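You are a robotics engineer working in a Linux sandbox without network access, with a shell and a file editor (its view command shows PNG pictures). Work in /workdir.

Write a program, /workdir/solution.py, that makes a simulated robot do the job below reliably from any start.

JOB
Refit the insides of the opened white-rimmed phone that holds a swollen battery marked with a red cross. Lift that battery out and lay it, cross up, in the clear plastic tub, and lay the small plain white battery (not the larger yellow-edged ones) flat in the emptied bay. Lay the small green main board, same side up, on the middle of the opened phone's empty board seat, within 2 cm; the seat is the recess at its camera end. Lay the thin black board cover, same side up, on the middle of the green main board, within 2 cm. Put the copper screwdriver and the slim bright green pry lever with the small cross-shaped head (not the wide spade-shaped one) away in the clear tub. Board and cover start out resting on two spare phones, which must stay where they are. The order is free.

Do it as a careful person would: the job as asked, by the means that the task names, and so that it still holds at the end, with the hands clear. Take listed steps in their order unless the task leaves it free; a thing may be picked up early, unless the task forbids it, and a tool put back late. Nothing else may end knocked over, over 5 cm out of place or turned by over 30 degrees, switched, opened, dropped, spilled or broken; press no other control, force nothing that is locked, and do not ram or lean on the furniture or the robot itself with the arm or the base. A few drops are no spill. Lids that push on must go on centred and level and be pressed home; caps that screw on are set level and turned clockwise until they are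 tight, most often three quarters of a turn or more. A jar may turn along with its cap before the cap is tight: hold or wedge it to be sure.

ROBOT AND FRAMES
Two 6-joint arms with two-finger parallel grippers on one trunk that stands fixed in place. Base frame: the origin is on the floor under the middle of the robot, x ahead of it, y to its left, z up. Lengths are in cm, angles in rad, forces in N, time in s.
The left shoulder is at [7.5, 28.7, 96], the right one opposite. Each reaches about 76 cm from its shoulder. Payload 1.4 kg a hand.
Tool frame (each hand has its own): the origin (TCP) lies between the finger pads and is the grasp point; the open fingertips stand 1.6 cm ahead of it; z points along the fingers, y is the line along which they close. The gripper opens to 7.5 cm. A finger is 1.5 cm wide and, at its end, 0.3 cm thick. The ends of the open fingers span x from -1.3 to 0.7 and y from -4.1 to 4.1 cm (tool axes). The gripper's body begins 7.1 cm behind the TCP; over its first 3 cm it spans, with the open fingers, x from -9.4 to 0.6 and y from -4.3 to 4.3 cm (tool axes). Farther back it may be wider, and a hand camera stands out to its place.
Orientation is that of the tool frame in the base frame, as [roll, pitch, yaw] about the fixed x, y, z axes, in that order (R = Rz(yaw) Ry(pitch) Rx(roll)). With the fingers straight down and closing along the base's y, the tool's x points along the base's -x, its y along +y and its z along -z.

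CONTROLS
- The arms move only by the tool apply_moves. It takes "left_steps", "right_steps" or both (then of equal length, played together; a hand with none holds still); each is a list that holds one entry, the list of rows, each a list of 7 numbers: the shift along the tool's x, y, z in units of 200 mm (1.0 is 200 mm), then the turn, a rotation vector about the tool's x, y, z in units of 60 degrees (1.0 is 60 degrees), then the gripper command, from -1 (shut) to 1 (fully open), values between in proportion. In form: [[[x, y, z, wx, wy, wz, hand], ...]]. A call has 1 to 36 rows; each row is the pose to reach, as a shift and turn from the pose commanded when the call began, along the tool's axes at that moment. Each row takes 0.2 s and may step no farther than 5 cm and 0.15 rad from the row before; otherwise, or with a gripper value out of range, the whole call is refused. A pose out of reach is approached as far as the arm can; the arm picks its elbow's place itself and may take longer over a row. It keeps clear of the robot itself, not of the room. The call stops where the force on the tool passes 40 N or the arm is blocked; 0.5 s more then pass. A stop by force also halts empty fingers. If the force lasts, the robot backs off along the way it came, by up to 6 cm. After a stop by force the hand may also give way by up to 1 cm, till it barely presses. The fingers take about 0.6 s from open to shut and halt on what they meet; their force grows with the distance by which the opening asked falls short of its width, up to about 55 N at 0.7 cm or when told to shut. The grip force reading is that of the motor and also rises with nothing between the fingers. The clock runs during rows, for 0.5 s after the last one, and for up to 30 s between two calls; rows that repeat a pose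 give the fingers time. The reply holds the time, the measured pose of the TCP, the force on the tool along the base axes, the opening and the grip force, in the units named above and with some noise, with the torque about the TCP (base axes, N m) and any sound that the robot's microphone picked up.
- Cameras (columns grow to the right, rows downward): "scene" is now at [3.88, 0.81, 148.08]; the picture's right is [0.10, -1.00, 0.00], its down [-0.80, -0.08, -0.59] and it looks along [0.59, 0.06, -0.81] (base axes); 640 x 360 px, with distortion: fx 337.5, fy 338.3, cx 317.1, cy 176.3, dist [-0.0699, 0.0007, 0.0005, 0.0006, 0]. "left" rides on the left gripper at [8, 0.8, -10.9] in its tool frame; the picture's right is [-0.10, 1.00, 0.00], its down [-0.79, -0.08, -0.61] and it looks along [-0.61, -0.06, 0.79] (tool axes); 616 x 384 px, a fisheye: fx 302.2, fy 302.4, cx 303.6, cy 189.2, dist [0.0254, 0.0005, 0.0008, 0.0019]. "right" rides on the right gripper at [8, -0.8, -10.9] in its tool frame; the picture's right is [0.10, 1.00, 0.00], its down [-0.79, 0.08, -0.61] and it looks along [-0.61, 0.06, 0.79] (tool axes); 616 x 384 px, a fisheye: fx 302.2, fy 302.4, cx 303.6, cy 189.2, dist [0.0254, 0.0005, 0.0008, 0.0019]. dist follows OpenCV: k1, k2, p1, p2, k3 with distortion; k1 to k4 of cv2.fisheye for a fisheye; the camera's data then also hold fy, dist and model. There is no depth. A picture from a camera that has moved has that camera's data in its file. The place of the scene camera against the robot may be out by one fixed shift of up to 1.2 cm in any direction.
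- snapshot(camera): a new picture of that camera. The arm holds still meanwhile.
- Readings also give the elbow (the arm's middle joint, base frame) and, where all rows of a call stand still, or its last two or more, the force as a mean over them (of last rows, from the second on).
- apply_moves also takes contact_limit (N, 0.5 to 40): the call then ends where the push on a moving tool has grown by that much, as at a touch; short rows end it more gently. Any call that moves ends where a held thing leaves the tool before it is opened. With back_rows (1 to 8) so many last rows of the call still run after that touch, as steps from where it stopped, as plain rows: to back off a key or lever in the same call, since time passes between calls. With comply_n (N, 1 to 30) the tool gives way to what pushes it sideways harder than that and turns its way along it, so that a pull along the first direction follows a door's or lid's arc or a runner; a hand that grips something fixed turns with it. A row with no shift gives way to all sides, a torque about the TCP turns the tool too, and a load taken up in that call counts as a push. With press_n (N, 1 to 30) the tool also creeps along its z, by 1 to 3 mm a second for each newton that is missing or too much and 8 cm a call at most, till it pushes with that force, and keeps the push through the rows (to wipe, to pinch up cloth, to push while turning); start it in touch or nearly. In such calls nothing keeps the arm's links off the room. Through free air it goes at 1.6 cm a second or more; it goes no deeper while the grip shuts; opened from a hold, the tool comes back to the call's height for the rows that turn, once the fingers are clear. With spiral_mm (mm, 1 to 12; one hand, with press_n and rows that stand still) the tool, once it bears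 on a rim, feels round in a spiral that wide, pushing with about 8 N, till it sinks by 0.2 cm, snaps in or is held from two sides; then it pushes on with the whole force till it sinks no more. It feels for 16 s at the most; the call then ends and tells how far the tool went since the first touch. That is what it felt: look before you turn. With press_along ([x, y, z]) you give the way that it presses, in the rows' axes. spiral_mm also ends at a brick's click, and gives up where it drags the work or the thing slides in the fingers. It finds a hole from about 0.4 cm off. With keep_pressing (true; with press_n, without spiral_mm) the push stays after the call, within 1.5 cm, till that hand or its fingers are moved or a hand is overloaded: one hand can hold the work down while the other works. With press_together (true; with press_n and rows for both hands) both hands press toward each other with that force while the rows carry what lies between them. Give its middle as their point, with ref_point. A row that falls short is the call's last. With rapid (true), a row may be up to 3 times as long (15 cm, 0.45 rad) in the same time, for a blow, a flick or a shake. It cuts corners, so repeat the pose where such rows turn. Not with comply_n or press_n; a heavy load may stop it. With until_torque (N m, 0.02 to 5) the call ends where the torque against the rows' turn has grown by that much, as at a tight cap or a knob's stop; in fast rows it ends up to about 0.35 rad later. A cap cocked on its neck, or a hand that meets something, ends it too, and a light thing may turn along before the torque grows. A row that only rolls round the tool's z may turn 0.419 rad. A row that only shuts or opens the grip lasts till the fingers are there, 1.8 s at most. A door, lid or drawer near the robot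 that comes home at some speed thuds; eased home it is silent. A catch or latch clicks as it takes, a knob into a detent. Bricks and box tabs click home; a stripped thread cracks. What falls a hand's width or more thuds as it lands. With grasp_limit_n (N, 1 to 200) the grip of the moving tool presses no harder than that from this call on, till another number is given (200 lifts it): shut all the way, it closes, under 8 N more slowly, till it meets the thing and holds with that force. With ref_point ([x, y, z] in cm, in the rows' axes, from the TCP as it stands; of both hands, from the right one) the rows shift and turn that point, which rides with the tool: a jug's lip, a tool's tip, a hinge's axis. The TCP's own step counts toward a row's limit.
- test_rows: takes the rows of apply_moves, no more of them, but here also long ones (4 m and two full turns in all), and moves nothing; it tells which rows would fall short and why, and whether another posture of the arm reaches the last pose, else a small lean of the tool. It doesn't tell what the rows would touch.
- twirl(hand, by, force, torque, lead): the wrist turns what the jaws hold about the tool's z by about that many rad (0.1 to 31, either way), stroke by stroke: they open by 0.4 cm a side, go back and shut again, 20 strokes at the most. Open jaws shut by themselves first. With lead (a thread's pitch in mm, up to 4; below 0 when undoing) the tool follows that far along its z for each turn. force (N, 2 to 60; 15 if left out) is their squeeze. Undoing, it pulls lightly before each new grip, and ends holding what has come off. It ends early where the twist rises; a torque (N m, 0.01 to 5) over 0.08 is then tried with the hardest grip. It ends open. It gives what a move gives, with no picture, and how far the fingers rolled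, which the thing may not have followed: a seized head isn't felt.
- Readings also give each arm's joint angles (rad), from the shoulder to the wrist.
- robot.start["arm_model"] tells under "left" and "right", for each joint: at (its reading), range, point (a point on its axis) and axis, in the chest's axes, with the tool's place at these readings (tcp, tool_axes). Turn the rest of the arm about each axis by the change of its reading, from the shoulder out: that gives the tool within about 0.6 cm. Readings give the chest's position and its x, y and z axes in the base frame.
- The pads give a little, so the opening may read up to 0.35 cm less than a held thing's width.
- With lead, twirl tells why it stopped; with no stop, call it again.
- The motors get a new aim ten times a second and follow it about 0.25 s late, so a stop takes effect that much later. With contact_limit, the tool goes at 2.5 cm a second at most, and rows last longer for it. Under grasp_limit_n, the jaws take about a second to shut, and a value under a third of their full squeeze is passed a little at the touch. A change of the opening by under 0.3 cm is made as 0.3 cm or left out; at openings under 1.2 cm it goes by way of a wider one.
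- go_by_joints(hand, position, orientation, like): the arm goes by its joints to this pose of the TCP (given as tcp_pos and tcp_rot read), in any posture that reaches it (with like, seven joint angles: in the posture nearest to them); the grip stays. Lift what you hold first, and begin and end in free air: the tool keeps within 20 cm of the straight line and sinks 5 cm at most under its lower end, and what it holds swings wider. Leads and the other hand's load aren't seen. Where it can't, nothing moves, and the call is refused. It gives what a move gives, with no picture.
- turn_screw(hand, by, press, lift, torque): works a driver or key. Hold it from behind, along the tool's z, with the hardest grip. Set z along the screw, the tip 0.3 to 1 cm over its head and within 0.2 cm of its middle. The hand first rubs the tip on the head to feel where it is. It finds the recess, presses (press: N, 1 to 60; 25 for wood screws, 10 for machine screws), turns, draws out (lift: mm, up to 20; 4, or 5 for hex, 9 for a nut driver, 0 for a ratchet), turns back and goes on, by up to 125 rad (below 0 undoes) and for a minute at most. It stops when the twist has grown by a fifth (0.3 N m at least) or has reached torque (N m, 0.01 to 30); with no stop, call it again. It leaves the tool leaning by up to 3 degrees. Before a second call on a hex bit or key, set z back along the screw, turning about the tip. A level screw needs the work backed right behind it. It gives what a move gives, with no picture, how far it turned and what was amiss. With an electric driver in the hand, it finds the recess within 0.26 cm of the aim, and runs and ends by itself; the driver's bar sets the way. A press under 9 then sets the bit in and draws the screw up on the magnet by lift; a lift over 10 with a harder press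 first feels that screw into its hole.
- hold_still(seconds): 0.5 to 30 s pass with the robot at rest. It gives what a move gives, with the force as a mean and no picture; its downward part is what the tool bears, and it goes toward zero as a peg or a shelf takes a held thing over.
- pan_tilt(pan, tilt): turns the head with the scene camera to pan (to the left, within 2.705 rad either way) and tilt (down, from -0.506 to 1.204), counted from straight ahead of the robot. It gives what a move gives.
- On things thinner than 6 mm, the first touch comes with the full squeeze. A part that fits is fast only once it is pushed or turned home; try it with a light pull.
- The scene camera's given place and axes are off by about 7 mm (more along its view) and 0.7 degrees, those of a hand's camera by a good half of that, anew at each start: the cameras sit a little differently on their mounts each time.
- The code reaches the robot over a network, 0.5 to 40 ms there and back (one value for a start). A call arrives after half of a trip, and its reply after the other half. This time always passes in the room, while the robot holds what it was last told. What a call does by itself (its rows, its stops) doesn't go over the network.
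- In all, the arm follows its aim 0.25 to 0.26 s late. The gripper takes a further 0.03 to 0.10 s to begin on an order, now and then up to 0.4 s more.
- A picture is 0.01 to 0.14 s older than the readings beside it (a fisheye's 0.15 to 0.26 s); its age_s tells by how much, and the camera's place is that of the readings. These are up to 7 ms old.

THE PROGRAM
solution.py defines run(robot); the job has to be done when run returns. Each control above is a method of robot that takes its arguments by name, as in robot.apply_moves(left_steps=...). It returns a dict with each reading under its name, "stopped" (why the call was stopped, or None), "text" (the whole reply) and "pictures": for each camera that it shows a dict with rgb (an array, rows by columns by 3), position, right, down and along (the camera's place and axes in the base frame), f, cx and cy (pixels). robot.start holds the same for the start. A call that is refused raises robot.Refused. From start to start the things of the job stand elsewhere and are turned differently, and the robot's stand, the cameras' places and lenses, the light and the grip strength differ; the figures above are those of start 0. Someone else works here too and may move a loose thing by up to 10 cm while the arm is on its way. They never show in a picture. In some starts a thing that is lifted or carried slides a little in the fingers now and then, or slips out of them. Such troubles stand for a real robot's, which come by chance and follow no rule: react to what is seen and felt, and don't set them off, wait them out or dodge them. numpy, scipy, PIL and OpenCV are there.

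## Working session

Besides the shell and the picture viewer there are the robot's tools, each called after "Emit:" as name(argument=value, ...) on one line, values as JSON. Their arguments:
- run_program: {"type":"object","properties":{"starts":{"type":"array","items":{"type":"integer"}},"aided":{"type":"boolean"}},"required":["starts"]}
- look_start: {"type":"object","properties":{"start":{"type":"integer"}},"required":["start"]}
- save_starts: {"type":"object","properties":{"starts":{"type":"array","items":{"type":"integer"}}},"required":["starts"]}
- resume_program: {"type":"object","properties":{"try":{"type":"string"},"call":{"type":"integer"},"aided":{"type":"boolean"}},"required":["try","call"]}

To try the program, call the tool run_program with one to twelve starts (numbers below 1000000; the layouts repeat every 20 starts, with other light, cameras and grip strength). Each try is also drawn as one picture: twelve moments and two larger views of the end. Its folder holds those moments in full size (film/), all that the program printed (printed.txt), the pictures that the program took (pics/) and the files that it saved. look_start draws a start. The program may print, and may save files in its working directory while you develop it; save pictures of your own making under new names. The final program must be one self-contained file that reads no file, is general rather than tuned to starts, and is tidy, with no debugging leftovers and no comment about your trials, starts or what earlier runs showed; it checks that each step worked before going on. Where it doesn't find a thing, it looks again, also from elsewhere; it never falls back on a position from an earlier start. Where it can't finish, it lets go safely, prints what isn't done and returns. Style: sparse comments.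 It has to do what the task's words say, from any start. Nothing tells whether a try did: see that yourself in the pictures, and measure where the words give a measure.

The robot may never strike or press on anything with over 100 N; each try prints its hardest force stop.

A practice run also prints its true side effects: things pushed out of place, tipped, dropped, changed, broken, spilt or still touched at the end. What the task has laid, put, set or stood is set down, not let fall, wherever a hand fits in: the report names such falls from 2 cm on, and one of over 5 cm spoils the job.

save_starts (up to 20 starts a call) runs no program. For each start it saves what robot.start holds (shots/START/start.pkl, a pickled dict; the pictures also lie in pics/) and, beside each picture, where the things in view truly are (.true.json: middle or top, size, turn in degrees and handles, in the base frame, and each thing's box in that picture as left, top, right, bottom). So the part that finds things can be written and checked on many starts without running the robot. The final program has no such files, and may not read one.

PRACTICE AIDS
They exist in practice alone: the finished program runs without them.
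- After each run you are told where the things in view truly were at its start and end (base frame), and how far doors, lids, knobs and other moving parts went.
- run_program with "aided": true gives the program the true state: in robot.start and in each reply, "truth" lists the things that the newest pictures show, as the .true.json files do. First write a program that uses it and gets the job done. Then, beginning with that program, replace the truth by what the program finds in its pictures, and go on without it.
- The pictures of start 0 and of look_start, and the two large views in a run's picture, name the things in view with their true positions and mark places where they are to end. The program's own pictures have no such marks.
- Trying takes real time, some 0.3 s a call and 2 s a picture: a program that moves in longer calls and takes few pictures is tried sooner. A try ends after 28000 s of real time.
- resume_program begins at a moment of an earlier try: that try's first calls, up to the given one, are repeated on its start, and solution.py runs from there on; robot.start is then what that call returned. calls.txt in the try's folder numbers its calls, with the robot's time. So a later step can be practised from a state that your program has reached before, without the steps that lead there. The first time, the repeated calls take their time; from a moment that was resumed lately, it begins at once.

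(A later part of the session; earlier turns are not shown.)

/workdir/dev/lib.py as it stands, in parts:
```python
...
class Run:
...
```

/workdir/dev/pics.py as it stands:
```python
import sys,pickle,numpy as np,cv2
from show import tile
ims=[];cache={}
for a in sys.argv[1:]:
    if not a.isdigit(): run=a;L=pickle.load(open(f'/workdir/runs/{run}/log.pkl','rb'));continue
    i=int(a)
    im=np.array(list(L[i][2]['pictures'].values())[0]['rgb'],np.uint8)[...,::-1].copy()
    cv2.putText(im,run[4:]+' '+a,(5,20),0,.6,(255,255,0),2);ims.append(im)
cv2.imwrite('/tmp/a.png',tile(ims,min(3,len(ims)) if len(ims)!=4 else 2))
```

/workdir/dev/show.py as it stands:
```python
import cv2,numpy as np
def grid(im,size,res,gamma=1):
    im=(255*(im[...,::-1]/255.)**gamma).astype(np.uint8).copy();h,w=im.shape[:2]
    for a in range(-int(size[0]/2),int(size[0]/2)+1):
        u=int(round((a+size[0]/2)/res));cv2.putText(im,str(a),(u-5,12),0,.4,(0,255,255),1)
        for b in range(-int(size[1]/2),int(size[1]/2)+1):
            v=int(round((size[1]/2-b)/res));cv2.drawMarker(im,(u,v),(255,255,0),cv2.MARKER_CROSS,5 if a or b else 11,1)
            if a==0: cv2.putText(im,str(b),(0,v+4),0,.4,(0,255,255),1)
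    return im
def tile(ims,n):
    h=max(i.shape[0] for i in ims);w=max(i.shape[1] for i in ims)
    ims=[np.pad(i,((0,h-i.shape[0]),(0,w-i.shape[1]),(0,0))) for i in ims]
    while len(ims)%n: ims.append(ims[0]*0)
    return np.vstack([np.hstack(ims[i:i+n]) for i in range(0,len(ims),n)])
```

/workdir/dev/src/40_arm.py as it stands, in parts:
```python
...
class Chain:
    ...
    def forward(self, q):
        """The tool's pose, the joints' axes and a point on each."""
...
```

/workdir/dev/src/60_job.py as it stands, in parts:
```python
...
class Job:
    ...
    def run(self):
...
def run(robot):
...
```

```bash
cd /workdir/dev; cat src/20_view.py | head -190; cat lib.py
```

```text
# ---------------------------------------------------------------- pictures

def blur(image, sigma):
    return cv2.GaussianBlur(image, (0, 0), sigma)


def sample(image, pixels, how=cv2.INTER_LINEAR):
    if pixels.ndim == 2:
        return sample(image, pixels[None], how)[0]
    return cv2.remap(image, pixels.astype(np.float32), None, how, borderMode=cv2.BORDER_REPLICATE)


class View:
    """A picture with its lens, the pose of its camera and the pixels that nothing hides."""

    def __init__(self, picture):
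        self.rgb = np.asarray(picture["rgb"], np.float32)
        self.given = self.pose = Frame(picture["position"], squared([picture[k] for k in ("right", "down", "along")]))
        self.focal = np.array([picture["f"], picture.get("fy", picture["f"])])
        self.centre = np.array([picture["cx"], picture["cy"]])
        self.dist = np.asarray(picture.get("dist", np.zeros(5)), float)
        self.fisheye = picture.get("model") == "fisheye"
        rows, cols = self.rgb.shape[:2]
        self.clear = np.zeros((rows, cols), np.uint8)
        self.clear[3:-3, 3:-3] = 1
        if self.fisheye:
            v, u = np.mgrid[:rows, :cols]
            self.clear[np.hypot(u - cols / 2, v - rows / 2) > 0.545 * cols] = 0

    def project(self, points, pose=None):
        pose = pose or self.pose
        x, y, z = np.moveaxis((points - pose.p) @ pose.R, -1, 0)
        z, k = np.maximum(z, 1e-3), self.dist
        if self.fisheye:
            r = np.hypot(x, y) + 1e-9
            t = np.arctan2(r, z)
            s = t * t
            gain = t * (1 + s * (k[0] + s * (k[1] + s * (k[2] + s * k[3])))) / r
            x, y = x * gain, y * gain
        else:
            x, y = x / z, y / z
            s = np.minimum(x * x + y * y, 3.0)
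            gain = 1 + s * (k[0] + s * (k[1] + s * k[4]))
            x, y = (x * gain + 2 * k[2] * x * y + k[3] * (s + 2 * x * x),
                    y * gain + 2 * k[3] * x * y + k[2] * (s + 2 * y * y))
        return np.stack([x, y], -1) * self.focal + self.centre

    def shows(self, pixels):
        return sample(self.clear, pixels, cv2.INTER_NEAREST) > 0

    def outline(self, points, pose=None):
        pixels = np.clip(self.project(points, pose), -2000, 2000)
        return cv2.convexHull(np.round(pixels).astype(np.int32))

    def without(self, solids, margin, pose=None):
        """The same view with what lies behind these convex solids counted as hidden."""
        view = object.__new__(View)
        view.__dict__.update(self.__dict__, clear=self.clear.copy())
        for points in solids:
            outline = self.outline(points, pose)
            cv2.fillConvexPoly(view.clear, outline, 0)
            cv2.polylines(view.clear, [outline], True, 0, 2 * margin + 1)
        return view


def plane_grid(low, high, cell, z):
    x, y = np.meshgrid(np.arange(low[0], high[0], cell), np.arange(low[1], high[1], cell), indexing="ij")
    return np.stack([x, y, np.full_like(x, z)], -1)


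def ground_shift(points, camera, slope):
    """How a small camera motion moves what it sees on the table, measured along slope."""
    ray = points - camera.p
    pull = np.c_[slope, -(slope * ray[:, :2]).sum(1) / ray[:, 2]]
    return np.c_[pull, np.cross(ray, pull)]


class Cloth:
    """Finds the true pose of a hand camera by matching the table's pattern with the scene picture."""

    def __init__(self, view, middle):
        self.view, self.middle = view, middle
        self.low, self.high = middle[:2] + (-12.5, -50), middle[:2] + (21, 52)

    @staticmethod
    def colours(view, pose, grid, cell):
        pixels = view.project(grid, pose)
        spread = 0.35 * cell * view.focal[0] / (pose.p[2] - TABLE) / 1.6
        return sample(blur(view.rgb, max(spread, 0.3)), pixels), view.shows(pixels)

    @staticmethod
    def pattern(rgb, mask, soft):
        """Band-passed hue, which shadows hardly change."""
        weight = mask.astype(np.float32)[..., None]

        def smooth(image, sigma):
            return blur(image * weight, sigma) / (blur(weight, sigma)[..., None] + 1e-4)

        r, g, b = cv2.split(smooth(rgb, soft))
        total = r + g + b + 40
        hue = cv2.merge([(r - g) / total, (g - b) / total, 30 / total])
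        return hue - smooth(hue, 4.0)

    def window(self, pose, cell):
        reach = min(2.3 * (pose.p[2] - TABLE) + 6, 45)
        low, high = np.maximum(self.low, pose.p[:2] - reach), np.minimum(self.high, pose.p[:2] + reach)
        grid = plane_grid(low, np.maximum(high, low + 10), cell, TABLE)
        return grid, norm(grid[..., :2] - pose.p[:2]) < reach

    def rough_shift(self, view, pose, reach):
        cell = 0.4
        grid, near = self.window(pose, cell)
        patterns = []
        for source, camera in ((view, pose), (self.view, self.view.pose)):
            rgb, mask = self.colours(source, camera, grid, cell)
            patterns.append(np.tanh(self.pattern(rgb, mask & near, 1.2) * 10) * (mask & near)[..., None])
        n = int(reach / cell)
        score = cv2.matchTemplate(np.pad(patterns[1], ((n, n), (n, n), (0, 0))), patterns[0], cv2.TM_CCORR)
        return pose.shifted(np.r_[(np.array(np.unravel_index(score.argmax(), score.shape)) - n) * cell, 0])

    def equations(self, view, pose, cell):
        """Normal equations in the steps of the hand and scene cameras, and how alike the two pictures are."""
        grid, near = self.window(pose, cell)
        seen, mask = self.colours(view, pose, grid, cell)
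        known, known_mask = self.colours(self.view, self.view.pose, grid, cell)
        mask &= known_mask & near
        seen, known = self.pattern(seen, mask, np.hypot(1.1, 0.17 / cell)), self.pattern(known, mask, 1.1)
        inner = cv2.erode(mask.astype(np.uint8), np.ones((3, 3))) > 0
        power = [blur((a * b).sum(-1) * inner, 4.0) + 1e-6 for a, b in ((seen, seen), (known, known), (seen, known))]
        alike = power[2] / np.sqrt(power[0] * power[1])
        seen = seen * np.clip(np.sqrt(power[1] / power[0]), 0.6, 1.6)[..., None]
        slope = np.stack(np.gradient((seen + known) / (2 * cell), axis=(0, 1)), -1)
        i, j, c = np.nonzero(inner[..., None] & (norm(slope) * cell > 0.012))
        if len(i) < 30:
            return np.zeros((12, 12)), np.zeros(12), 0.0
        error, slope, points = (seen - known)[i, j, c], slope[i, j, c], grid[i, j]
        noise = max(1.5 * np.median(abs(error)), 0.008)
        footprint = norm(points - pose.p) ** 2 / (pose.p[2] - TABLE) / view.focal[0]
        weight = np.clip(alike[i, j], 0.1, 1) ** 2 / (1 + (error / (2.5 * noise)) ** 2)
        weight /= 25 * noise ** 2 * (1 + (footprint / 0.3) ** 2)
        J = np.c_[ground_shift(points, pose, slope), -ground_shift(points, self.view.pose, slope)]
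        return (J.T * weight) @ J, (J.T * weight) @ error, float(np.median(alike[i, j]))

    def locate(self, view, solids, guess, doubt):
        """Sets the view's pose and what is known of it, starting from a guess with covariance doubt."""
        prior = np.linalg.inv(doubt)
        view.pose, view.certainty, view.alike = guess, np.zeros((6, 6)), 0.0
        for reach in (0, 6.0):
            pose = self.rough_shift(view, guess, reach) if reach else guess
            for cell, rounds in ((0.6, 6), (0.33, 5), (0.18, 4)):
                bare = view.without(solids, 3, pose)
                for _ in range(rounds):
                    H, b, alike = self.equations(bare, pose, cell)
                    step = np.linalg.solve(H[:6, :6] + prior, b[:6] + prior @ pose.step_to(guess))
                    pose = pose.nudged(step)
                    if norm(step[:3]) < 0.08 * cell:
                        break
            if alike > max(view.alike, 0.85):
                view.pose, view.certainty, view.alike = pose, H[:6, :6], alike
            if view.alike > 0.95:
                break
        view.doubt = np.linalg.inv(view.certainty + prior)

    def level(self, views, solids):
        """Corrects the tilt of the scene camera so that all pictures agree on a flat table."""
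        middle = Frame(np.r_[(self.low + self.high) / 2, TABLE])
        for _ in range(3):
            scene = self.view.pose
            swing = np.array([np.r_[np.cross(axis, scene.p - middle.p), axis] for axis in np.eye(3)[:2]]).T
            A, parts = np.eye(2) / 0.01 ** 2, []
            rhs = A @ scene.step_to(self.view.given)[3:5]
            for view in views:
                H, b, _ = self.equations(view.without(solids, 3), view.pose, 0.18)
                own, link = np.linalg.inv(H[:6, :6] + np.diag([1, 1, 1, 400, 400, 400])), H[:6, 6:] @ swing
                A += swing.T @ H[6:, 6:] @ swing - link.T @ own @ link
                rhs += swing.T @ b[6:] - link.T @ own @ b[:6]
                parts.append((own @ b[:6], own @ link))
            tilt = np.linalg.solve(A, rhs)
            self.view.pose = scene.nudged(swing @ tilt)
            for view, (free, tied) in zip(views, parts):
                view.pose = view.pose.nudged(free - tied @ tilt)

    def rescale(self, factor, centre):
        scene = self.view.pose
        self.view.pose = Frame(centre + factor * (scene.p - centre), scene.R)


import os
os.environ['OMP_NUM_THREADS']=os.environ['OPENBLAS_NUM_THREADS']='1'
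import glob,pickle,sys,time,json
for _f in sorted(glob.glob('/workdir/dev/src/*.py')): exec(compile(open(_f).read(),_f,'exec'))
np.set_printoptions(precision=2,suppress=True,linewidth=200)
from show import grid as gridded, tile
def ortho(v,pose,size,res,z=0,g=1):
    a=np.arange(-size[0]/2,size[0]/2+1e-6,res);b=np.arange(-size[1]/2,size[1]/2+1e-6,res);A,B=np.meshgrid(a,-b)
    return gridded(np.clip(sample(v.rgb,v.project(pose(np.stack([A,B,A*0+z],-1))),cv2.INTER_CUBIC),0,255),size,res,g)
def layout(s):
    T={}
    for f in glob.glob(f'/workdir/shots/{s%20}/pics/*.true.json'):
        for t in json.load(open(f))['things']:
            if 'centre' in t and 'yaw' in t:T[t['name']]=t
    c=T['opened phone']['centre']
    T['small phone']=dict(centre=[c[0]+9,c[1]+13,76.5],size=[5.9,11.6,1],yaw=0,foot_top_z=[76,77])
    return T
def true_solids(T):
    out=[]
    for n,t in T.items():
        s=t['size'][:2] if n!='screwdriver' else [1,13]
        out.append(lying(*t['centre'][:2],0,np.radians(t['yaw']))([(a*(s[0]/2+.7),b*(s[1]/2+.7),z) for a in(-1,1) for b in(-1,1) for z in(76,t['foot_top_z'][1])]))
    return out
NAMES={'phone':('opened phone',90,0),'tub':('parts tub',0,0),'swollen battery':('swollen battery',90,-.22),'white battery':('spare battery',90,-.22),'main board':('main board',0,0),'board cover':('board cover',90,0),'screwdriver':('screwdriver',90,-.4),'pry lever':('pry lever',-90,0),'spare phone':('small phone',90,0)}
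def true_pose(T,n):
    k,dy,dx=NAMES[n];t=T[k];f=lying(*t['centre'][:2],{'screwdriver':76.2,'swollen battery':76.35}.get(n,t['foot_top_z'][0]),np.radians(t['yaw']+dy));return f@Frame((dx,0,0))
def overlay(s,size=None,res=.02,g=.8):
    sh=s.shape;size=size or tuple(np.ceil(sh.size[:2]+1.5));v=s.view;z=np.median(sh.points[:,2])
    im=ortho(v,s.pose,size,res,z,g)
    P,_=sh.edges(s.pose,v.pose,0);inv=s.pose.inverse();P=inv(P);c=inv(v.pose.p);P=c+(P-c)*((z-c[2])/(P[:,2]-c[2]))[:,None]
    for p,m,w in zip(P,s.marks,s.shown): cv2.circle(im,(int(round((p[0]+size[0]/2)/res)),int(round((size[1]/2-p[1])/res))),2,(128,128,128) if not w else (0,255,0) if m>.5 else (255,0,255),-1)
    return im
def segments(sh):
    key=np.c_[sh.out[:,:2].round(2),sh.channel,sh.sign,(sh.points*sh.out).sum(1).round(2),sh.points[:,2]]
    return np.r_[0,np.cumsum(abs(np.diff(key,axis=0)).max(1)>1e-3)]
def regress(sights,minn=1):
    sh=sights[0].shape;seg=segments(sh);rows=[]
    for s in sights:
        v=s.view;px=norm(s.pose.p-v.pose.p)/v.focal[0]
        P,ac,off,st,shown=s.measure(px,3.5);out=sh.out@s.pose.R.T;u=v.project(P)
        a=((v.project(P+1e-3*out)-u)*ac).sum(1)*1e3;b=((v.project(P+1e-3*s.pose.R[:,2])-u)*ac).sum(1)*1e3
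        wall=(((v.pose.p-P)*out).sum(1)>0)&(sh.foot!=sh.points[:,2])
        rows.append(np.c_[seg,a,b*~wall,b*wall,off,st*shown])
    R=np.vstack(rows);o=[]
    for k in range(seg.max()+1):
        r=R[R[:,0]==k];x=np.zeros(3);m=seg==k
        if m.sum()<minn:continue
        for _ in range(8):
            w=r[:,5]/(1+(r[:,4]-r[:,1:4]@x)**2)/m.sum();x=np.linalg.solve((r[:,1:4].T*w)@r[:,1:4]+np.diag([1,8,8]),(r[:,1:4].T*w)@r[:,4])
        o.append('c%d%+d(%.2f %.2f %.2f)n(%.1f %.1f): d%+.2f z%+.2f f%+.2f s%.1f'%(sh.channel[m][0],sh.sign[m][0],*sh.points[m].mean(0),*sh.out[m][0,:2],*x,r[:,5].mean()))
    for i in range(0,len(o),3):print('  '+' | '.join(o[i:i+3]))

def trace(*a): pass
trace_view=trace_sighting=trace
def unpack(t): return None if t is None else Frame(*t)
class Run:
    def __init__(s,name):
        s.name=name;d=f'/workdir/runs/{name}/';s.L=pickle.load(open(d+'log.pkl','rb'));s.N=pickle.load(open(d+'notes.pkl','rb'))
        s.views={n[1]:n for n in s.N if n[0]=='view'};s.sights=[n for n in s.N if n[0]=='sight']
    def view(s,i):
        n=s.views[i];v=View(s.L[i][2]['pictures'][n[2]]);v=v.without(gripper_solids(n[5]),4,unpack(n[4]));v.pose=unpack(n[3]);v.gap=n[5];v.mount=unpack(n[4]);v.load=unpack(n[8]);v.poses={k:unpack(p) for k,p in n[7].items()};return v
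    def truth(s,i):
        t=s.L[i][2].get('truth') or [];return {x['name']:x for x in (t if isinstance(t,list) else t['things']) if 'centre' in x}
    def sight(s,i,name): return unpack([n for n in s.sights if n[1]==i and n[2]==name][0][3])
def parts(s): return [round(float(x),2) for x in [s.marks[s.shown].mean() if s.shown.any() else 0]+[s.colour_fit(c) for c in sorted(set(s.shape.colour))]]
def crop(s,k=4,pad=12,g=.7):
    v=s.view;P,_=s.shape.edges(s.pose,v.pose,0);u=v.project(P);lo=np.maximum(np.floor(u.min(0)-pad),0).astype(int);hi=np.ceil(u.max(0)+pad).astype(int)
    im=(255*(v.rgb[lo[1]:hi[1],lo[0]:hi[0],::-1]/255)**g).astype(np.uint8);im=cv2.resize(im,None,fx=k,fy=k,interpolation=cv2.INTER_CUBIC)
    for p,m,w in zip((u-lo+.5)*k-.5,s.marks,s.shown): cv2.circle(im,(int(round(p[0])),int(round(p[1]))),2,(128,128,128) if not w else (0,255,0) if m>.5 else (255,0,255),-1)
    return im
```

```bash
cd /workdir/dev; cat src/30_shapes.py
```

```text
# ---------------------------------------------------------------- recognising things

LIGHT, RED, YELLOW, BRIGHT, COPPERY = range(5)
CHANNELS = np.array([[0, 0.4, 0.6], [1, -1, 0], [0, 1, -1], [0.6, 0.3, 0.1]], np.float32)
WHITE, GREY, STEEL, GREEN, NO_RED, COPPER, NO_COPPER, DULL = range(8)


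def ramp(x, low, high):
    return np.clip((x - low) / (high - low), 0, 1)


def copper(rgb):
    r, g, b = np.moveaxis(rgb, -1, 0)
    warmth = (g - b) / (abs(r - b) + 8)
    return ramp(warmth, 0.03, 0.22) * ramp(warmth, 0.64, 0.46) * ramp((r - b) / (r + 20), 0.12, 0.35)


def colour_classes(rgb):
    """How well each pixel fits each of the colours, from -1 to 1."""
    r, g, b = np.moveaxis(rgb, -1, 0)
    top, low = np.maximum(np.maximum(r, g), b), np.minimum(np.minimum(r, g), b)
    saturation, coppery = (top - low) / (top + 20), copper(rgb)
    return 2 * np.stack([
        ramp(saturation, 0.34, 0.2) * ramp(low, 45, 80),
        ramp(saturation, 0.4, 0.24) * ramp(top, 20, 45),
        ramp((top - low) / (top + 100), 0.32, 0.21) * ramp(low, 25, 45),
        ramp((g - np.maximum(r, b)) / (g + 20), 0.1, 0.28),
        ramp((r - g) / (r + 20), 0.4, 0.2),
        coppery, 1 - coppery,
        ramp((np.maximum(r, g) - b) / (top + 30), 0.4, 0.22)], -1) - 1


def box(x0, x1, y0, y1):
    return [(x0, y0), (x1, y0), (x1, y1), (x0, y1), (x0, y0)]


def ring(x, y, radius, corners=8):
    turns = np.linspace(0, 2 * np.pi, corners + 1)
    return list(zip(x + radius * np.cos(turns), y + radius * np.sin(turns)))


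def rounded(length, width, radius):
    path = [(sx * (length / 2 - radius) + radius * np.cos(a), sy * (width / 2 - radius) + radius * np.sin(a))
            for k, (sx, sy) in enumerate(((1, 1), (-1, 1), (-1, -1), (1, -1)))
            for a in (k + np.linspace(0, 1, 4)) * np.pi / 2]
    return path + path[:1]


def edge(path, z, channel, sign=1, foot=None, step=0.4, half=0.0):
    """Points of an edge whose channel is higher (sign 1) or lower on the path's left.

    Where the camera sees the wall under the edge, the edge shows at the height foot.
    """
    rows = []
    for a, b in zip(np.array(path[:-1], float), np.array(path[1:], float)):
        count = max(1, round(norm(b - a) / step))
        out = np.array([b[1] - a[1], a[0] - b[0]]) / norm(b - a)
        for t in (np.arange(count) + 0.5) / count:
            rows.append([*(a + t * (b - a)), z, z if foot is None else foot, *out, channel, sign, half])
    return rows


def stroke(path, z, channel, width, sign=1, step=0.5):
    return [row for way in (path, path[::-1]) for row in edge(way, z, channel, sign, None, step, width / 2)]


def lattice(xs, ys):
    return [(x, y) for x in xs for y in ys]


class Shape:
    """The look of a thing, with the origin in the middle of its underside.

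    Patches are (colour, height, points). The edges of the channel telltale have to show, however few they are.
    """

    def __init__(self, size, edges, patches=(), period=2 * np.pi, slack=0.1, telltale=None):
        self.size, self.period, self.slack, self.telltale = np.array(size), period, slack, telltale
        spots = [(x, y, z, colour, k) for k, (colour, z, points) in enumerate(patches) for x, y in points]
        edges, spots = np.array(edges), np.reshape(spots, (-1, 5))
        self.points, self.foot, self.half = edges[:, :3], edges[:, 3], edges[:, 8]
        self.out = np.c_[edges[:, 4:6], np.zeros(len(edges))]
        self.channel, self.sign = edges[:, 6].astype(int), edges[:, 7]
        self.spots, (self.colour, self.patch) = spots[:, :3], spots[:, 3:].T.astype(int)

    def edges(self, pose, camera, finest):
        """Edge points and their outward directions; thin strokes are widened to finest."""
        points, out = pose(self.points), self.out @ pose.R.T
        wall = ((camera.p - points) * out).sum(1) > 0
        points += np.outer(wall * (self.foot - self.points[:, 2]), pose.R[:, 2])
        return points + out * np.where(self.half > 0, np.maximum(self.half, finest), 0)[:, None], out

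    def solid(self, pose, margin=0.0):
        x, y = self.size[:2] / 2 + margin
        return pose([(a, b, z) for a in (-x, x) for b in (-y, y) for z in (0, self.size[2])])


def battery_edges(top, white_from):
    y, band = 2.89, 2.77
    return (edge([(band, -1.8), (band, y), (white_from, y)], top, LIGHT)
            + edge([(white_from, -y), (band, -y)], top, LIGHT)
            + stroke([(band + 0.21, -1.8), (band + 0.21, y)], top, YELLOW, 0.42, step=0.6))


AROUND_CROSS = [(-2.2, 0), (1.2, 0), (-0.4, 1.7), (-0.4, -1.7)] + lattice((-1.2, 0.4, 2.0), (-2.4, 2.4))
MARGINS = ([lattice(np.linspace(-2.6, 2.2, 6), [y]) for y in (-2.65, -2.4, -2.15, 2.15, 2.4, 2.65)]
           + [lattice([-2.95], np.linspace(-2.2, 2.2, 6))])
SHIELDS = [(-2.19, 0.31, -1.94, 0.27), (0.63, 2.55, -2.05, -0.25), (-0.17, 1.64, 0.69, 2.07)]
LEVER_SIDE = [(4.9, 0), (4.4, 0.4), (4.15, 1.0), (3.5, 0.85), (3.3, 0.35), (-4.9, 0.35)]

PHONE_RIM = np.roll(rounded(14.8, 7.5, 1.05)[:-1], 8, axis=0)
EMPTY_SEAT = lattice((2.6, 3.8, 5, 6.2), (-2, 0, 2))
BAY = Frame((-1.87, -0.12, 0.35))
BAY_PLAY = 0.27
SEAT = Frame((4.54, 0, 0.32))
TUB_FILL = 1.7

SHAPES = {
    "loaded phone": Shape(
        (14.8, 7.5, 1.2),
        stroke(PHONE_RIM * (0.985, 0.97), 0.7, LIGHT, 0.25, step=0.8) + edge(PHONE_RIM, 0.7, RED, -1, foot=0.2)
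        + edge([(-4.8, 2.7), (-4.8, -2.9)], 0.8, BRIGHT) + edge([(1.4, -2.9), (1.4, 2.7)], 0.8, BRIGHT),
        [(DULL, 0.5, EMPTY_SEAT), (WHITE, 1.0, AROUND_CROSS + BAY.p[:2])]),
    "phone": Shape(
        (14.8, 7.5, 0.75),
        edge(PHONE_RIM, 0.72, LIGHT, foot=0.15, step=0.5)
        + edge(box(-6.86, -5.76, 0.72, 2.24), 0.68, LIGHT, step=0.3)
        + edge([(-5.3, 3.5), (-5.3, 3.07), (-0.5, 3.07)], 0.72, LIGHT, step=0.3)
        + [row for y in (-3.05, -0.2, 3.05) for row in edge(ring(-6.47, y, 0.19, 6), 0.72, LIGHT)]
        + [row for x, y in lattice((2.05, 4.35, 6.62), (-3.05, 3.05))
           for row in edge(ring(x, y, 0.3, 6), 0.58, BRIGHT)],
        [(DULL, 0.7, lattice((-6.5, -3, 0, 3, 6), (-2.2, 0, 2.2)))]),
    "tub": Shape(
        (17.4, 12.4, 4.0), stroke(rounded(17.0, 12.0, 1.9), 3.95, LIGHT, 0.5, step=0.8), period=np.pi, slack=0.17),
    "spare phone": Shape(
        (11.5, 6.0, 1.0), edge(rounded(11.4, 6.0, 0.7), 1.0, RED, -1, foot=0.5, step=0.5),
        [(DULL, 1.0, lattice((-5, -3, -1, 1, 3, 5), (-2.3, 0, 2.3)))], period=np.pi),
    "swollen battery": Shape(
        (6.5, 5.8, 0.8),
        battery_edges(0.44, -2.8) + edge([(-2.8, 2.9), (-2.8, -2.9)], 0.44, RED)
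        + stroke([(-2.05, -1.65), (1.25, 1.65)], 0.8, RED, 0.25, step=0.3)
        + stroke([(-2.05, 1.65), (1.25, -1.65)], 0.8, RED, 0.25, step=0.3),
        [(WHITE, 0.7, AROUND_CROSS)]),
    "white battery": Shape(
        (6.5, 5.8, 0.4),
        battery_edges(0.4, -3.21) + edge([(-3.21, 2.9), (-3.21, -2.9)], 0.4, LIGHT),
        [(WHITE, 0.4, points) for points in [AROUND_CROSS] + MARGINS]
        + [(NO_RED, 0.4, [point]) for point in ring(-0.4, 0, 1.0, 24)], telltale=YELLOW),
    "main board": Shape(
        (5.4, 5.0, 0.2),
        edge(box(-2.7, 2.7, -2.5, 2.5), 0.1, RED, -1, foot=0.0, step=0.6)
        + [row for shield in SHIELDS for row in edge(box(*shield), 0.19, BRIGHT, foot=0.12, step=0.3)],
        [(GREY, 0.2, [((x0 + x1) / 2 + a, (y0 + y1) / 2 + b) for x0, x1, y0, y1 in SHIELDS
                      for a, b in lattice((-0.5, 0, 0.5), (-0.35, 0.35))]),
         (DULL, 0.1, lattice((-2.2, 0, 2.2), (-2, 0, 2)))]),
    "board cover": Shape(
        (5.4, 6.9, 0.15),
        edge(ring(0, 0, 0.88, 6), 0.13, LIGHT, step=0.22)
        + edge([(2.4, 3.45), (-2.4, 3.45)], 0.1, LIGHT, -1, foot=0.0, step=0.6)
        + edge([(-2.4, -3.45), (2.4, -3.45)], 0.1, LIGHT, -1, foot=0.0, step=0.6)
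        + stroke([(-1.55, -1.18), (1.28, -1.18), (1.28, 1.18), (-1.55, 1.18)], 0.12, LIGHT, 0.08, step=1.0)
        + stroke([(0.4, 2.6), (-1.55, 2.6), (-1.55, -2.6), (0.7, -2.6)], 0.12, LIGHT, 0.08, step=1.0)
        + stroke([(2.2, -1.7), (2.2, -0.3)], 0.15, LIGHT, 0.58, step=0.35)
        + edge(box(-2.47, -2.13, 0.9, 1.3), 0.15, LIGHT, step=0.2)
        + edge(box(0.55, 1.27, 1.95, 2.36), 0.15, LIGHT, step=0.3)
        + edge(ring(1.92, 1.78, 0.46), 0.15, LIGHT),
        [(DULL, 0.1, lattice((-2, -0.7, 0.7, 2), (-3, -1.6, 1.6, 3)))]),
    "screwdriver": Shape(
        (11.5, 0.75, 0.75),
        stroke([(-5.6, 0), (1.0, 0)], 0.33, COPPERY, 0.8, step=0.35)
        + stroke([(1.5, 0), (3.3, 0)], 0.3, LIGHT, 0.52) + stroke([(3.9, 0), (5.3, 0)], 0.25, LIGHT, 0.27)
        + edge([(-5.75, 0.3), (-5.75, -0.3)], 0.45, COPPERY, step=0.12)
        + edge([(1.2, -0.25), (1.2, 0.25)], 0.5, COPPERY, step=0.1),
        [(COPPER, 0.4, lattice(np.linspace(-5.4, 0.7, 16), (-0.18, 0.18))),
         (NO_COPPER, 0.4, lattice(np.linspace(-5.4, 0.7, 6), (-0.75, 0.75)) + lattice((-7.5, -7, -6.5), (-0.1, 0.1))),
         (STEEL, 0.3, lattice(np.linspace(1.6, 4.2, 12), [0]))], slack=0.2, telltale=LIGHT),
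    "pry lever": Shape(
        (9.8, 1.9, 0.5),
        edge(LEVER_SIDE + [(x, -y) for x, y in LEVER_SIDE[::-1]], 0.3, RED, -1, foot=0.05),
        [(GREEN, 0.3, lattice(np.linspace(-4.5, 4.4, 20), [0]) + lattice((3.7, 4.0), (-0.55, 0.55)))]),
}


def gradients(rgb):
    """The gradient of each channel as a complex number of nearly unit length."""
    rgb = blur(rgb, 0.9)
    values = np.dstack([rgb @ CHANNELS.T, 0.3 * blur(copper(rgb), 0.9)])
    values[..., [LIGHT, BRIGHT]] = np.log(values[..., [LIGHT, BRIGHT]] + 15)
    values[..., [RED, YELLOW]] *= 3 / (rgb.sum(-1, keepdims=True) + 60)
    gx, gy = np.gradient(values, axis=(0, 1))
    slope = gx + 1j * gy
    return slope / np.hypot(abs(slope), 0.025)


def candidates(view, shape, low, high, z, yaws, count):
    """The best poses of a shape that lies flat at height z with its middle between low and high."""
    middle = np.r_[(np.asarray(low) + high) / 2, z]
    cell = float(np.clip(1.0 * norm(middle - view.pose.p) / view.focal[0], 0.11, 0.22))
    radius = norm(shape.size[:2]) / 2
    if yaws is None:
        yaws = (0, shape.period)
    level = z + np.median(shape.points[:, 2])
    border = int(radius / cell) + 14
    grid = plane_grid(low - border * cell, high + (border + 1) * cell, cell, level)
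    pixels = view.project(grid)
    rgb, shown = sample(blur(view.rgb, 0.7) if view.fisheye else view.rgb, pixels), view.shows(pixels)
    slope = gradients(rgb)
    classes = np.moveaxis(colour_classes(rgb) * shown[..., None], -1, 0).astype(np.float32, order="C")
    ways = np.exp(2j * np.pi * np.arange(24) / 24).astype(np.complex64)
    maps = {}
    for channel in set(shape.channel):
        for k, way in enumerate(ways):
            along = (-slope[..., channel] / way).real * shown
            maps[channel, k] = (along * abs(along)).astype(np.float32)
    rows, cols = np.array(shown.shape) - 2 * border
    ray = middle - view.pose.p

    def cells(points):
        flat = points[:, :2] + np.outer(level - points[:, 2], ray[:2] / ray[2]) - middle[:2]
        return np.clip(np.round(flat / cell).astype(int) + border, 0, 2 * border)

    found = []
    for yaw in np.arange(yaws[0], yaws[1] + 1e-6, min(1.6 * cell / radius, 0.12)):
        pose = lying(*middle, yaw)
        points, out = shape.edges(pose, view.pose, 1.2 * cell)
        turn = np.round(np.arctan2(out[:, 1] * shape.sign, out[:, 0] * shape.sign) * 12 / np.pi).astype(int) % 24
        layers = [maps[key] for key in zip(shape.channel, turn)] + [classes[c] for c in shape.colour]
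        total = np.zeros((rows, cols), np.float32)
        for layer, (i, j) in zip(layers, cells(np.vstack([points, pose(shape.spots)])).tolist()):
            total += layer[i:i + rows, j:j + cols]
        for _ in range(2):
            i, j = np.unravel_index(total.argmax(), total.shape)
            found.append((total[i, j], lying(*grid[i + border, j + border, :2], z, yaw)))
            total[max(i - 15, 0):i + 15, max(j - 15, 0):j + 15] = -1e3
    kept = []
    for _, pose in sorted(found, key=lambda item: -item[0]):
        if all(norm(pose.p - k.p) > 1.0 or abs(wrap(pose.yaw - k.yaw, shape.period)) > 0.4 for k in kept):
            kept.append(pose)
            if len(kept) == count:
                break
    return kept


def edge_offsets(view, pixels, across, channel, sign, reach):
    """Distance in pixels from each point to the nearest fitting edge along across, and its strength."""
    steps = np.arange(-reach - 1.5, reach + 1.6, 0.5)
    along = across[:, ::-1] * (1, -1)
    line = pixels[:, None] + steps[:, None] * across[:, None]
    rgb = sum(sample(view.rgb, line + k * along[:, None]) for k in (-1, 0, 1)) / 3
    index = np.arange(len(pixels))
    values = np.dstack([rgb @ CHANNELS.T / (rgb.mean((1, 2), keepdims=True) + 25), 0.3 * copper(rgb)])
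    values = values[index, :, channel] * sign[:, None]
    response = (values[:, :-4] + values[:, 1:-3] - values[:, 3:-1] - values[:, 4:]) / 2
    steps = steps[2:-2]
    best = 1 + (response * (1 - 0.5 * (steps / (reach + 1)) ** 2))[:, 1:-1].argmax(1)
    a, b, c = (response[index, best + k] for k in (-1, 0, 1))
    peak = (b >= a) & (b >= c) & (b > 0)
    offset = steps[best] + peak * 0.25 * (c - a) / np.maximum(2 * b - a - c, 1e-6)
    return offset, peak * b ** 2 / (b ** 2 + 0.08 ** 2)


def stiffness(pose, leeway):
    axes = np.kron(np.eye(2), pose.R) / leeway
    return axes @ axes.T


def pixel_rates(view, camera, points, across, centre):
    """How far points move along across in the picture as they shift and turn about a centre."""
    moves = [np.broadcast_to(axis, points.shape) for axis in np.eye(3)]
    moves += [np.cross(axis, points - centre) for axis in np.eye(3)]
    shifts = view.project(points + 1e-3 * np.array(moves), camera) - view.project(points, camera)
    return 1e3 * (shifts * across).sum(-1).T


class Sighting:
    """A shape fitted to one picture; leeway is how far it may stray along and about its own axes."""

    FLAT = (1, 1, 1e-4, 1e-5, 1e-5, 0.3)
    LEVEL = (1, 1, 0.5, 1e-5, 1e-5, 0.3)
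    LOOSE = (1, 1, 0.5, 0.1, 0.1, 0.3)

    def __init__(self, view, shape, pose, leeway=FLAT):
        self.view, self.shape, self.pose = view, shape, pose
        prior = stiffness(pose, leeway)
        pixel = norm(pose.p - view.pose.p) / view.focal[0]
        for reach in (max(0.3 / pixel, 2), max(0.2 / pixel, 2), 2.5, 2, 2):
            points, across, offset, strength, shown = self.measure(pixel, reach)
            J = pixel_rates(view, view.pose, points, across, self.pose.p)
            step = np.zeros(6)
            for scale in (reach, 0.5 * reach, 0.35 * reach):
                weight = strength * shown / (1 + ((offset - J @ step) / scale) ** 2) ** 2 / 0.7 ** 2
                self.certainty = (J.T * weight) @ J
                step = np.linalg.solve(self.certainty + prior, (J.T * weight) @ offset + prior @ self.pose.step_to(pose))
            self.pose = self.pose.nudged(step)
        slack = max(shape.slack / pixel, 1.5)
        _, _, offset, strength, shown = self.measure(pixel, slack + 0.5)
        self.marks, self.shown = strength * np.exp(-(offset / slack) ** 2) * shown, shown
        # The edges and each of the colours have to fit; what is hidden counts as doubtful.
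        self.score = np.average(self.marks, weights=np.where(shown, 1, 0.1))
        telling = self.marks[shown & (shape.channel == shape.telltale)]
        self.score *= ramp((telling.sum() + 0.8) / (len(telling) + 2), 0.05, 0.35)
        self.score *= np.prod([self.colour_fit(colour) for colour in set(shape.colour)])
        self.seen = shown.mean()

    def colour_fit(self, colour):
        """How well the worst patch of this colour fits."""
        chosen = self.shape.colour == colour
        pixels, patch = self.view.project(self.pose(self.shape.spots[chosen])), self.shape.patch[chosen]
        shown = self.view.shows(pixels)
        fit = (colour_classes(sample(self.view.rgb, pixels))[:, colour] + 1) / 2
        weight = np.where(shown, 1, 0.1)
        fit[~shown] = np.average(np.where(shown, fit, 0.5), weights=weight)
        return min(np.average(fit[patch == k], weights=weight[patch == k]) for k in set(patch))

    def measure(self, pixel, reach):
        points, out = self.shape.edges(self.pose, self.view.pose, pixel)
        pixels = self.view.project(points)
        along = self.view.project(points + 0.01 * np.cross(self.pose.R[:, 2], out)) - pixels
        across = along[:, ::-1] * (1, -1) / (norm(along)[:, None] + 1e-12)
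        across *= np.sign(((self.view.project(points + 0.01 * out) - pixels) * across).sum(1))[:, None]
        offset, strength = edge_offsets(self.view, pixels, across, self.shape.channel, self.shape.sign, reach)
        return points, across, offset, strength, self.view.shows(pixels)


def search(view, shape, low, high, z, yaws=None, leeway=Sighting.FLAT):
    """Sightings of a shape with its middle between low and high, best first."""
    sight = 1.3 * (view.pose.p[2] - TABLE) + 14
    low, high = (np.clip(corner, view.pose.p[:2] - sight, view.pose.p[:2] + sight) for corner in (low, high))
    poses = candidates(view, shape, low, high, z, yaws, 3 if norm(high - low) < 10 else 8)
    return sorted((Sighting(view, shape, pose, leeway) for pose in poses), key=lambda s: -s.score)


FINGER_OUTLINE = np.array([(0.65, 2.28, -4.85), (0.65, 1.75, -3.59), (0.63, 0.75, -1.18), (0.61, 0.27, 1.6),
                           (0.53, 0.03, 1.62), (-0.61, 0.01, 1.5), (-2.17, 0.04, -0.35), (-4.72, 0.22, -3.14)])


def finger_edges(gap):
    points, ways = [], []
    for sign in (1, -1):
        corners = (FINGER_OUTLINE + (0, gap / 2, 0)) * (1, sign, 1)
        for a, b, count in zip(corners, corners[1:], (3, 6, 8, 2, 5, 6, 5)):
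            points += [a + (k + 0.8) / (count + 0.6) * (b - a) for k in range(count)]
            ways += [sign * (b - a)] * count
    return np.array(points), np.array(ways)


def fit_mount(views, given):
    """The pose of a hand camera in its tool frame, from the outline of the fingers."""
    mount, prior = given, stiffness(given, (0.3, 0.3, 0.6, 0.005, 0.005, 0.005))
    for reach in (20, 14, 10, 6, 4, 2, 2):
        rows = []
        for view in views:
            points, ways = finger_edges(view.gap)
            pixels = view.project(points, mount)
            along = view.project(points + 0.01 * ways, mount) - pixels
            across = along[:, ::-1] * (-1, 1) / norm(along)[:, None]
            found = edge_offsets(view, pixels, across, np.full(len(points), BRIGHT), -np.ones(len(points)), reach)
            rows.append(np.column_stack([*found, -pixel_rates(view, mount, points, across, mount.p)]))
        rows, step = np.vstack(rows), np.zeros(6)
        offset, strength, J = rows[:, 0], rows[:, 1], rows[:, 2:]
        for scale in (reach, 0.5 * reach, 0.25 * reach):
            weight = 8 * strength ** 2 / (1 + ((offset - J @ step) / scale) ** 2)
            step = np.linalg.solve((J.T * weight) @ J + prior, (J.T * weight) @ offset + prior @ mount.step_to(given))
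        mount = mount.nudged(step)
    return mount


def gripper_solids(gap):
    """The fingers and the gripper's body as convex solids in the tool frame."""
    finger = np.array([(0.6, 0, 1.6), (0.6, 0.3, 1.6), (-0.8, 0, 1.6), (0.6, 2.7, -5), (0.6, 3, -7.2),
                       (0.6, 0, -7.2), (-8, 0, -6)]) + (0, gap / 2, 0)
    body = [(x, y, z) for x in (0.6, -8) for y in (-7, -3, 0, 3, 7) for z in (-5.9, -11)]
    return [finger, finger * (1, -1, 1), np.array(body)]
```

```bash
cd /workdir/dev; cat > f43.py <<'E'
from lib import *
R=Run('015_start43')
for i,(n,kw,r) in enumerate(R.L):
    if 'left_tcp_pos' in r: print(i,n,list(kw)[:1],[len(v[0]) for k,v in kw.items() if 'steps' in k],r['right_tcp_pos'],r['right_joint angles'],r['left_tcp_pos'], r['stopped'])
    else: print(i,n,kw)
E
python f43.py | head -40; head -20 ../runs/015_start43/out.txt; cat ../runs/015_start43/printed.txt | head
```

```text
0 start [] [] [30.25, -14.02, 99.2] [0.506, 0.204, 0.0, 1.552, 1.375, 1.562, 0.504] [26.14, 7.67, 99.16] None
1 pan_tilt ['pan'] [] [30.26, -14.02, 99.2] [0.504, 0.204, 0.0, 1.552, 1.375, 1.562, 0.504] [26.15, 7.68, 99.16] None
2 go_by_joints ['hand'] [] [30.25, -14.01, 99.21] [0.504, 0.204, 0.0, 1.552, 1.375, 1.562, 0.504] [22.25, 44.25, 99.98] None
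3 go_by_joints ['hand'] [] [22.15, -44.27, 99.95] [-0.648, -0.063, 0.0, 1.808, 1.393, 1.576, -0.353] [22.21, 44.23, 99.92] None
4 snapshot {'camera': 'scene'}
5 apply_moves ['left_steps'] [27] [22.11, -44.25, 99.95] [-0.649, -0.063, 0.0, 1.808, 1.393, 1.576, -0.351] [50.99, 15.6, 89.01] None
6 snapshot {'camera': 'left'}
7 apply_moves ['left_steps'] [9] [22.1, -44.25, 99.94] [-0.649, -0.063, 0.0, 1.81, 1.393, 1.576, -0.351] [48.91, 11.52, 84.93] None
8 snapshot {'camera': 'left'}
9 apply_moves ['left_steps'] [14] [22.07, -44.24, 99.93] [-0.649, -0.063, 0.0, 1.81, 1.393, 1.576, -0.351] [51.4, 0.82, 82.27] None
10 snapshot {'camera': 'left'}
11 apply_moves ['left_steps'] [3] [22.07, -44.24, 99.93] [-0.649, -0.063, 0.0, 1.81, 1.393, 1.576, -0.351] [51.38, 1.1, 87.52] None
12 go_by_joints ['hand'] [] [22.07, -44.21, 99.93] [-0.649, -0.065, 0.0, 1.81, 1.395, 1.576, -0.351] [22.08, 44.12, 99.97] None
13 apply_moves ['right_steps'] [28] [51.0, -14.49, 88.87] [0.304, 1.037, 0.0, 0.625, 1.393, 1.567, 0.307] [22.03, 44.09, 99.96] None
14 snapshot {'camera': 'right'}
15 apply_moves ['right_steps'] [10] [52.17, -9.06, 84.62] [0.431, 1.203, 0.0, 0.469, 1.326, 1.571, -0.063] [22.03, 44.09, 99.96] None
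16 snapshot {'camera': 'right'}
[16] cpu 3.66
Stopped: row 1 steps farther than a row can; nothing moved
Not done: swollen battery, screwdriver, pry lever, white battery, main board, board cover
```

```bash
cd /workdir/dev; cat > replay.py <<'E'
from lib import *
class End(Exception): pass
class Replay:
    class Refused(Exception): pass
    def __init__(s,L): s.L=L; s.i=0; s.start=L[0][2]
    def __getattr__(s,name):
        def call(**kw):
            s.i+=1; s.last=(name,kw)
            if s.i>=len(s.L) or s.L[s.i][0]!=name: raise End()
            return s.L[s.i][2]
        return call
E
cat > f43.py <<'E'
from replay import *
R=Run('015_start43');rb=Replay(R.L);job=Job(rb)
try: job.run()
except End: pass
print(np.array(list(rb.last[1].values())[0][0])*[20,20,20,1.05,1.05,1.05,1])
a=job.bench.arms[1];print(a.q,a.command)
print(R.L[15][2]['text'][:900])
print(np.array(R.L[15][1]['right_steps'][0])*[20,20,20,1.05,1.05,1.05,1])
print(a.chain.forward(a.command)[0].p,a.reading.p)
E
python f43.py | head -60
```

```text
[[-3.58 -0.31 -0.48  0.01 -0.17  0.01  1.  ]
 [-3.65 -0.32 -0.5   0.01 -0.18  0.01  1.  ]
 [-3.63 -0.32 -0.52  0.01 -0.19  0.01  1.  ]
 [-3.62 -0.32 -0.53  0.01 -0.2   0.01  1.  ]
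 [-4.04  0.49 -0.49  0.   -0.22  0.06  1.  ]
 [-4.47  1.59 -0.29 -0.01 -0.23  0.11  1.  ]
 [-5.    2.79 -0.12 -0.03 -0.24  0.18  1.  ]
 [-5.55  4.1   0.05 -0.05 -0.26  0.26  1.  ]
 [-6.08  5.4   0.18 -0.07 -0.27  0.34  1.  ]
 [-6.65  6.6   0.19 -0.09 -0.29  0.41  1.  ]
 [-7.12  7.6   0.18 -0.1  -0.3   0.46  1.  ]
 [-7.46  8.31  0.18 -0.12 -0.31  0.51  1.  ]
 [-7.47  8.26  1.34 -0.11 -0.29  0.51  1.  ]
 [-7.5   8.21  2.39 -0.1  -0.27  0.51  1.  ]
 [-7.5   8.21  2.39 -0.1  -0.27  0.51  1.  ]
 [-7.5   8.21  2.39 -0.1  -0.27  0.51  1.  ]]
[ 0.43  1.21  0.46  1.33  1.57 -0.06] [ 0.44  1.21  0.47  1.47  1.58 -0.07]
clock: 30.9
left_tcp_pos: [22.03, 44.09, 99.96]
left_tcp_rot: [3.133, -0.01, -2.843]
left_contact_force: [2.8, 1.1, 1.4]
left_mean force: [2.45, 1.06, 1.34]
left_moment: [0.03, 0.05, 0.02]
left_finger_gap: 7.48
left_grasp_force: 0.0
left_joint angles: [-0.642, -0.061, 0.0, 1.808, 1.401, 1.581, -0.344]
left_elbow: [6.29, 30.19, 122.42]
right_tcp_pos: [52.17, -9.06, 84.62]
right_tcp_rot: [-3.133, 0.143, -2.646]
right_contact_force: [-11.6, -5.9, -3.3]
right_mean force: [-11.61, -5.81, -2.92]
right_moment: [0.46, -0.94, -0.03]
right_finger_gap: 2.46
right_grasp_force: 0.1
right_joint angles: [0.431, 1.203, 0.0, 0.469, 1.326, 1.571, -0.063]
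right_elbow: [30.21, -18.89, 105.5]
right joints allow a turn about the tool's z of: [2.094, -1.92]
chest position: [-0.01, -0.0, 96.0]
chest axes: [[1.0, 0.0, 0.0], [0.0, 1.0, 0.0], [0.0, 0.0, 1.0]]
head pan, tilt: [-0.099, 1.051]
[[-0.14 -0.    0.18 -0.   -0.01  0.   -0.33]
 [ 0.13  0.42  0.65  0.    0.   -0.07 -0.33]
 [ 0.53  1.08  1.32  0.01  0.02 -0.15 -0.33]
 [ 0.99  1.83  2.1   0.01  0.04 -0.26 -0.33]
 [ 1.45  2.59  2.89  0.01  0.05 -0.36 -0.33]
 [ 1.85  3.25  3.56  0.02  0.07 -0.45 -0.33]
 [ 2.12  3.72  4.02  0.02  0.08 -0.51 -0.33]
 [ 2.12  3.72  4.02  0.02  0.08 -0.51 -0.33]
 [ 2.12  3.72  4.02  0.02  0.08 -0.51 -0.33]
 [ 2.12  3.72  4.02  0.02  0.08 -0.51 -0.33]]
[ 48.86 -10.48  84.61] [52.17 -9.06 84.62]
```

```bash
cd /workdir/dev; python pics.py 015_start43 4 14 16; ls ../runs/015_start43 ../runs/015_start43/film; python - <<'E'
from lib import *
R=Run('015_start43')
for i in (5,7,9,11,13,15):
    r=R.L[i][2]; print(i,[ (k,r[k]) for k in r if 'force' in k or 'moment' in k])
E
```

```text
../runs/015_start43:
calls.txt
film
film.png
log.pkl
notes.pkl
out.txt
pics
printed.txt
solution.py

../runs/015_start43/film:
00_0s.png
01_0s.png
02_4s.png
03_4s.png
04_13s.png
05_13s.png
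06_20s.png
07_20s.png
08_28s.png
09_28s.png
10_31s.png
11_31s.png
5 [('left_contact_force', [-8.2, 2.3, -2.8]), ('left_mean force', [-9.68, 3.42, -2.06]), ('left_moment', [0.01, -0.09, -0.01]), ('left_grasp_force', 0.1), ('right_contact_force', [3.0, -1.8, 0.5]), ('right_mean force', [2.62, -0.98, 1.05]), ('right_moment', [-0.03, 0.02, 0.01]), ('right_grasp_force', 0.1)]
7 [('left_contact_force', [-7.7, 4.0, -0.3]), ('left_mean force', [-9.33, 4.51, -1.06]), ('left_moment', [-0.07, -0.06, 0.01]), ('left_grasp_force', 0.1), ('right_contact_force', [2.0, -1.0, 0.1]), ('right_mean force', [2.57, -1.26, 1.14]), ('right_moment', [-0.07, 0.01, -0.04]), ('right_grasp_force', 0.1)]
9 [('left_contact_force', [11.2, -6.3, -0.2]), ('left_mean force', [10.55, -5.81, -0.2]), ('left_moment', [0.05, 0.07, -0.03]), ('left_grasp_force', 0.0), ('right_contact_force', [2.1, -0.9, 1.7]), ('right_mean force', [2.02, -1.38, 0.98]), ('right_moment', [-0.07, 0.02, -0.02]), ('right_grasp_force', 0.1)]
11 [('left_contact_force', [12.4, -7.0, 1.3]), ('left_moment', [0.13, 0.01, -0.02]), ('left_grasp_force', 0.1), ('right_contact_force', [1.7, -2.2, 0.7]), ('right_moment', [-0.09, 0.04, -0.01]), ('right_grasp_force', 0.2)]
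13 [('left_contact_force', [1.9, 0.7, 0.2]), ('left_mean force', [2.41, 1.06, 1.09]), ('left_moment', [0.03, 0.05, 0.04]), ('left_grasp_force', 0.1), ('right_contact_force', [-9.7, -4.2, -2.1]), ('right_mean force', [-11.24, -3.91, -2.26]), ('right_moment', [0.0, -0.11, 0.02]), ('right_grasp_force', 0.1)]
15 [('left_contact_force', [2.8, 1.1, 1.4]), ('left_mean force', [2.45, 1.06, 1.34]), ('left_moment', [0.03, 0.05, 0.02]), ('left_grasp_force', 0.0), ('right_contact_force', [-11.6, -5.9, -3.3]), ('right_mean force', [-11.61, -5.81, -2.92]), ('right_moment', [0.46, -0.94, -0.03]), ('right_grasp_force', 0.1)]
```

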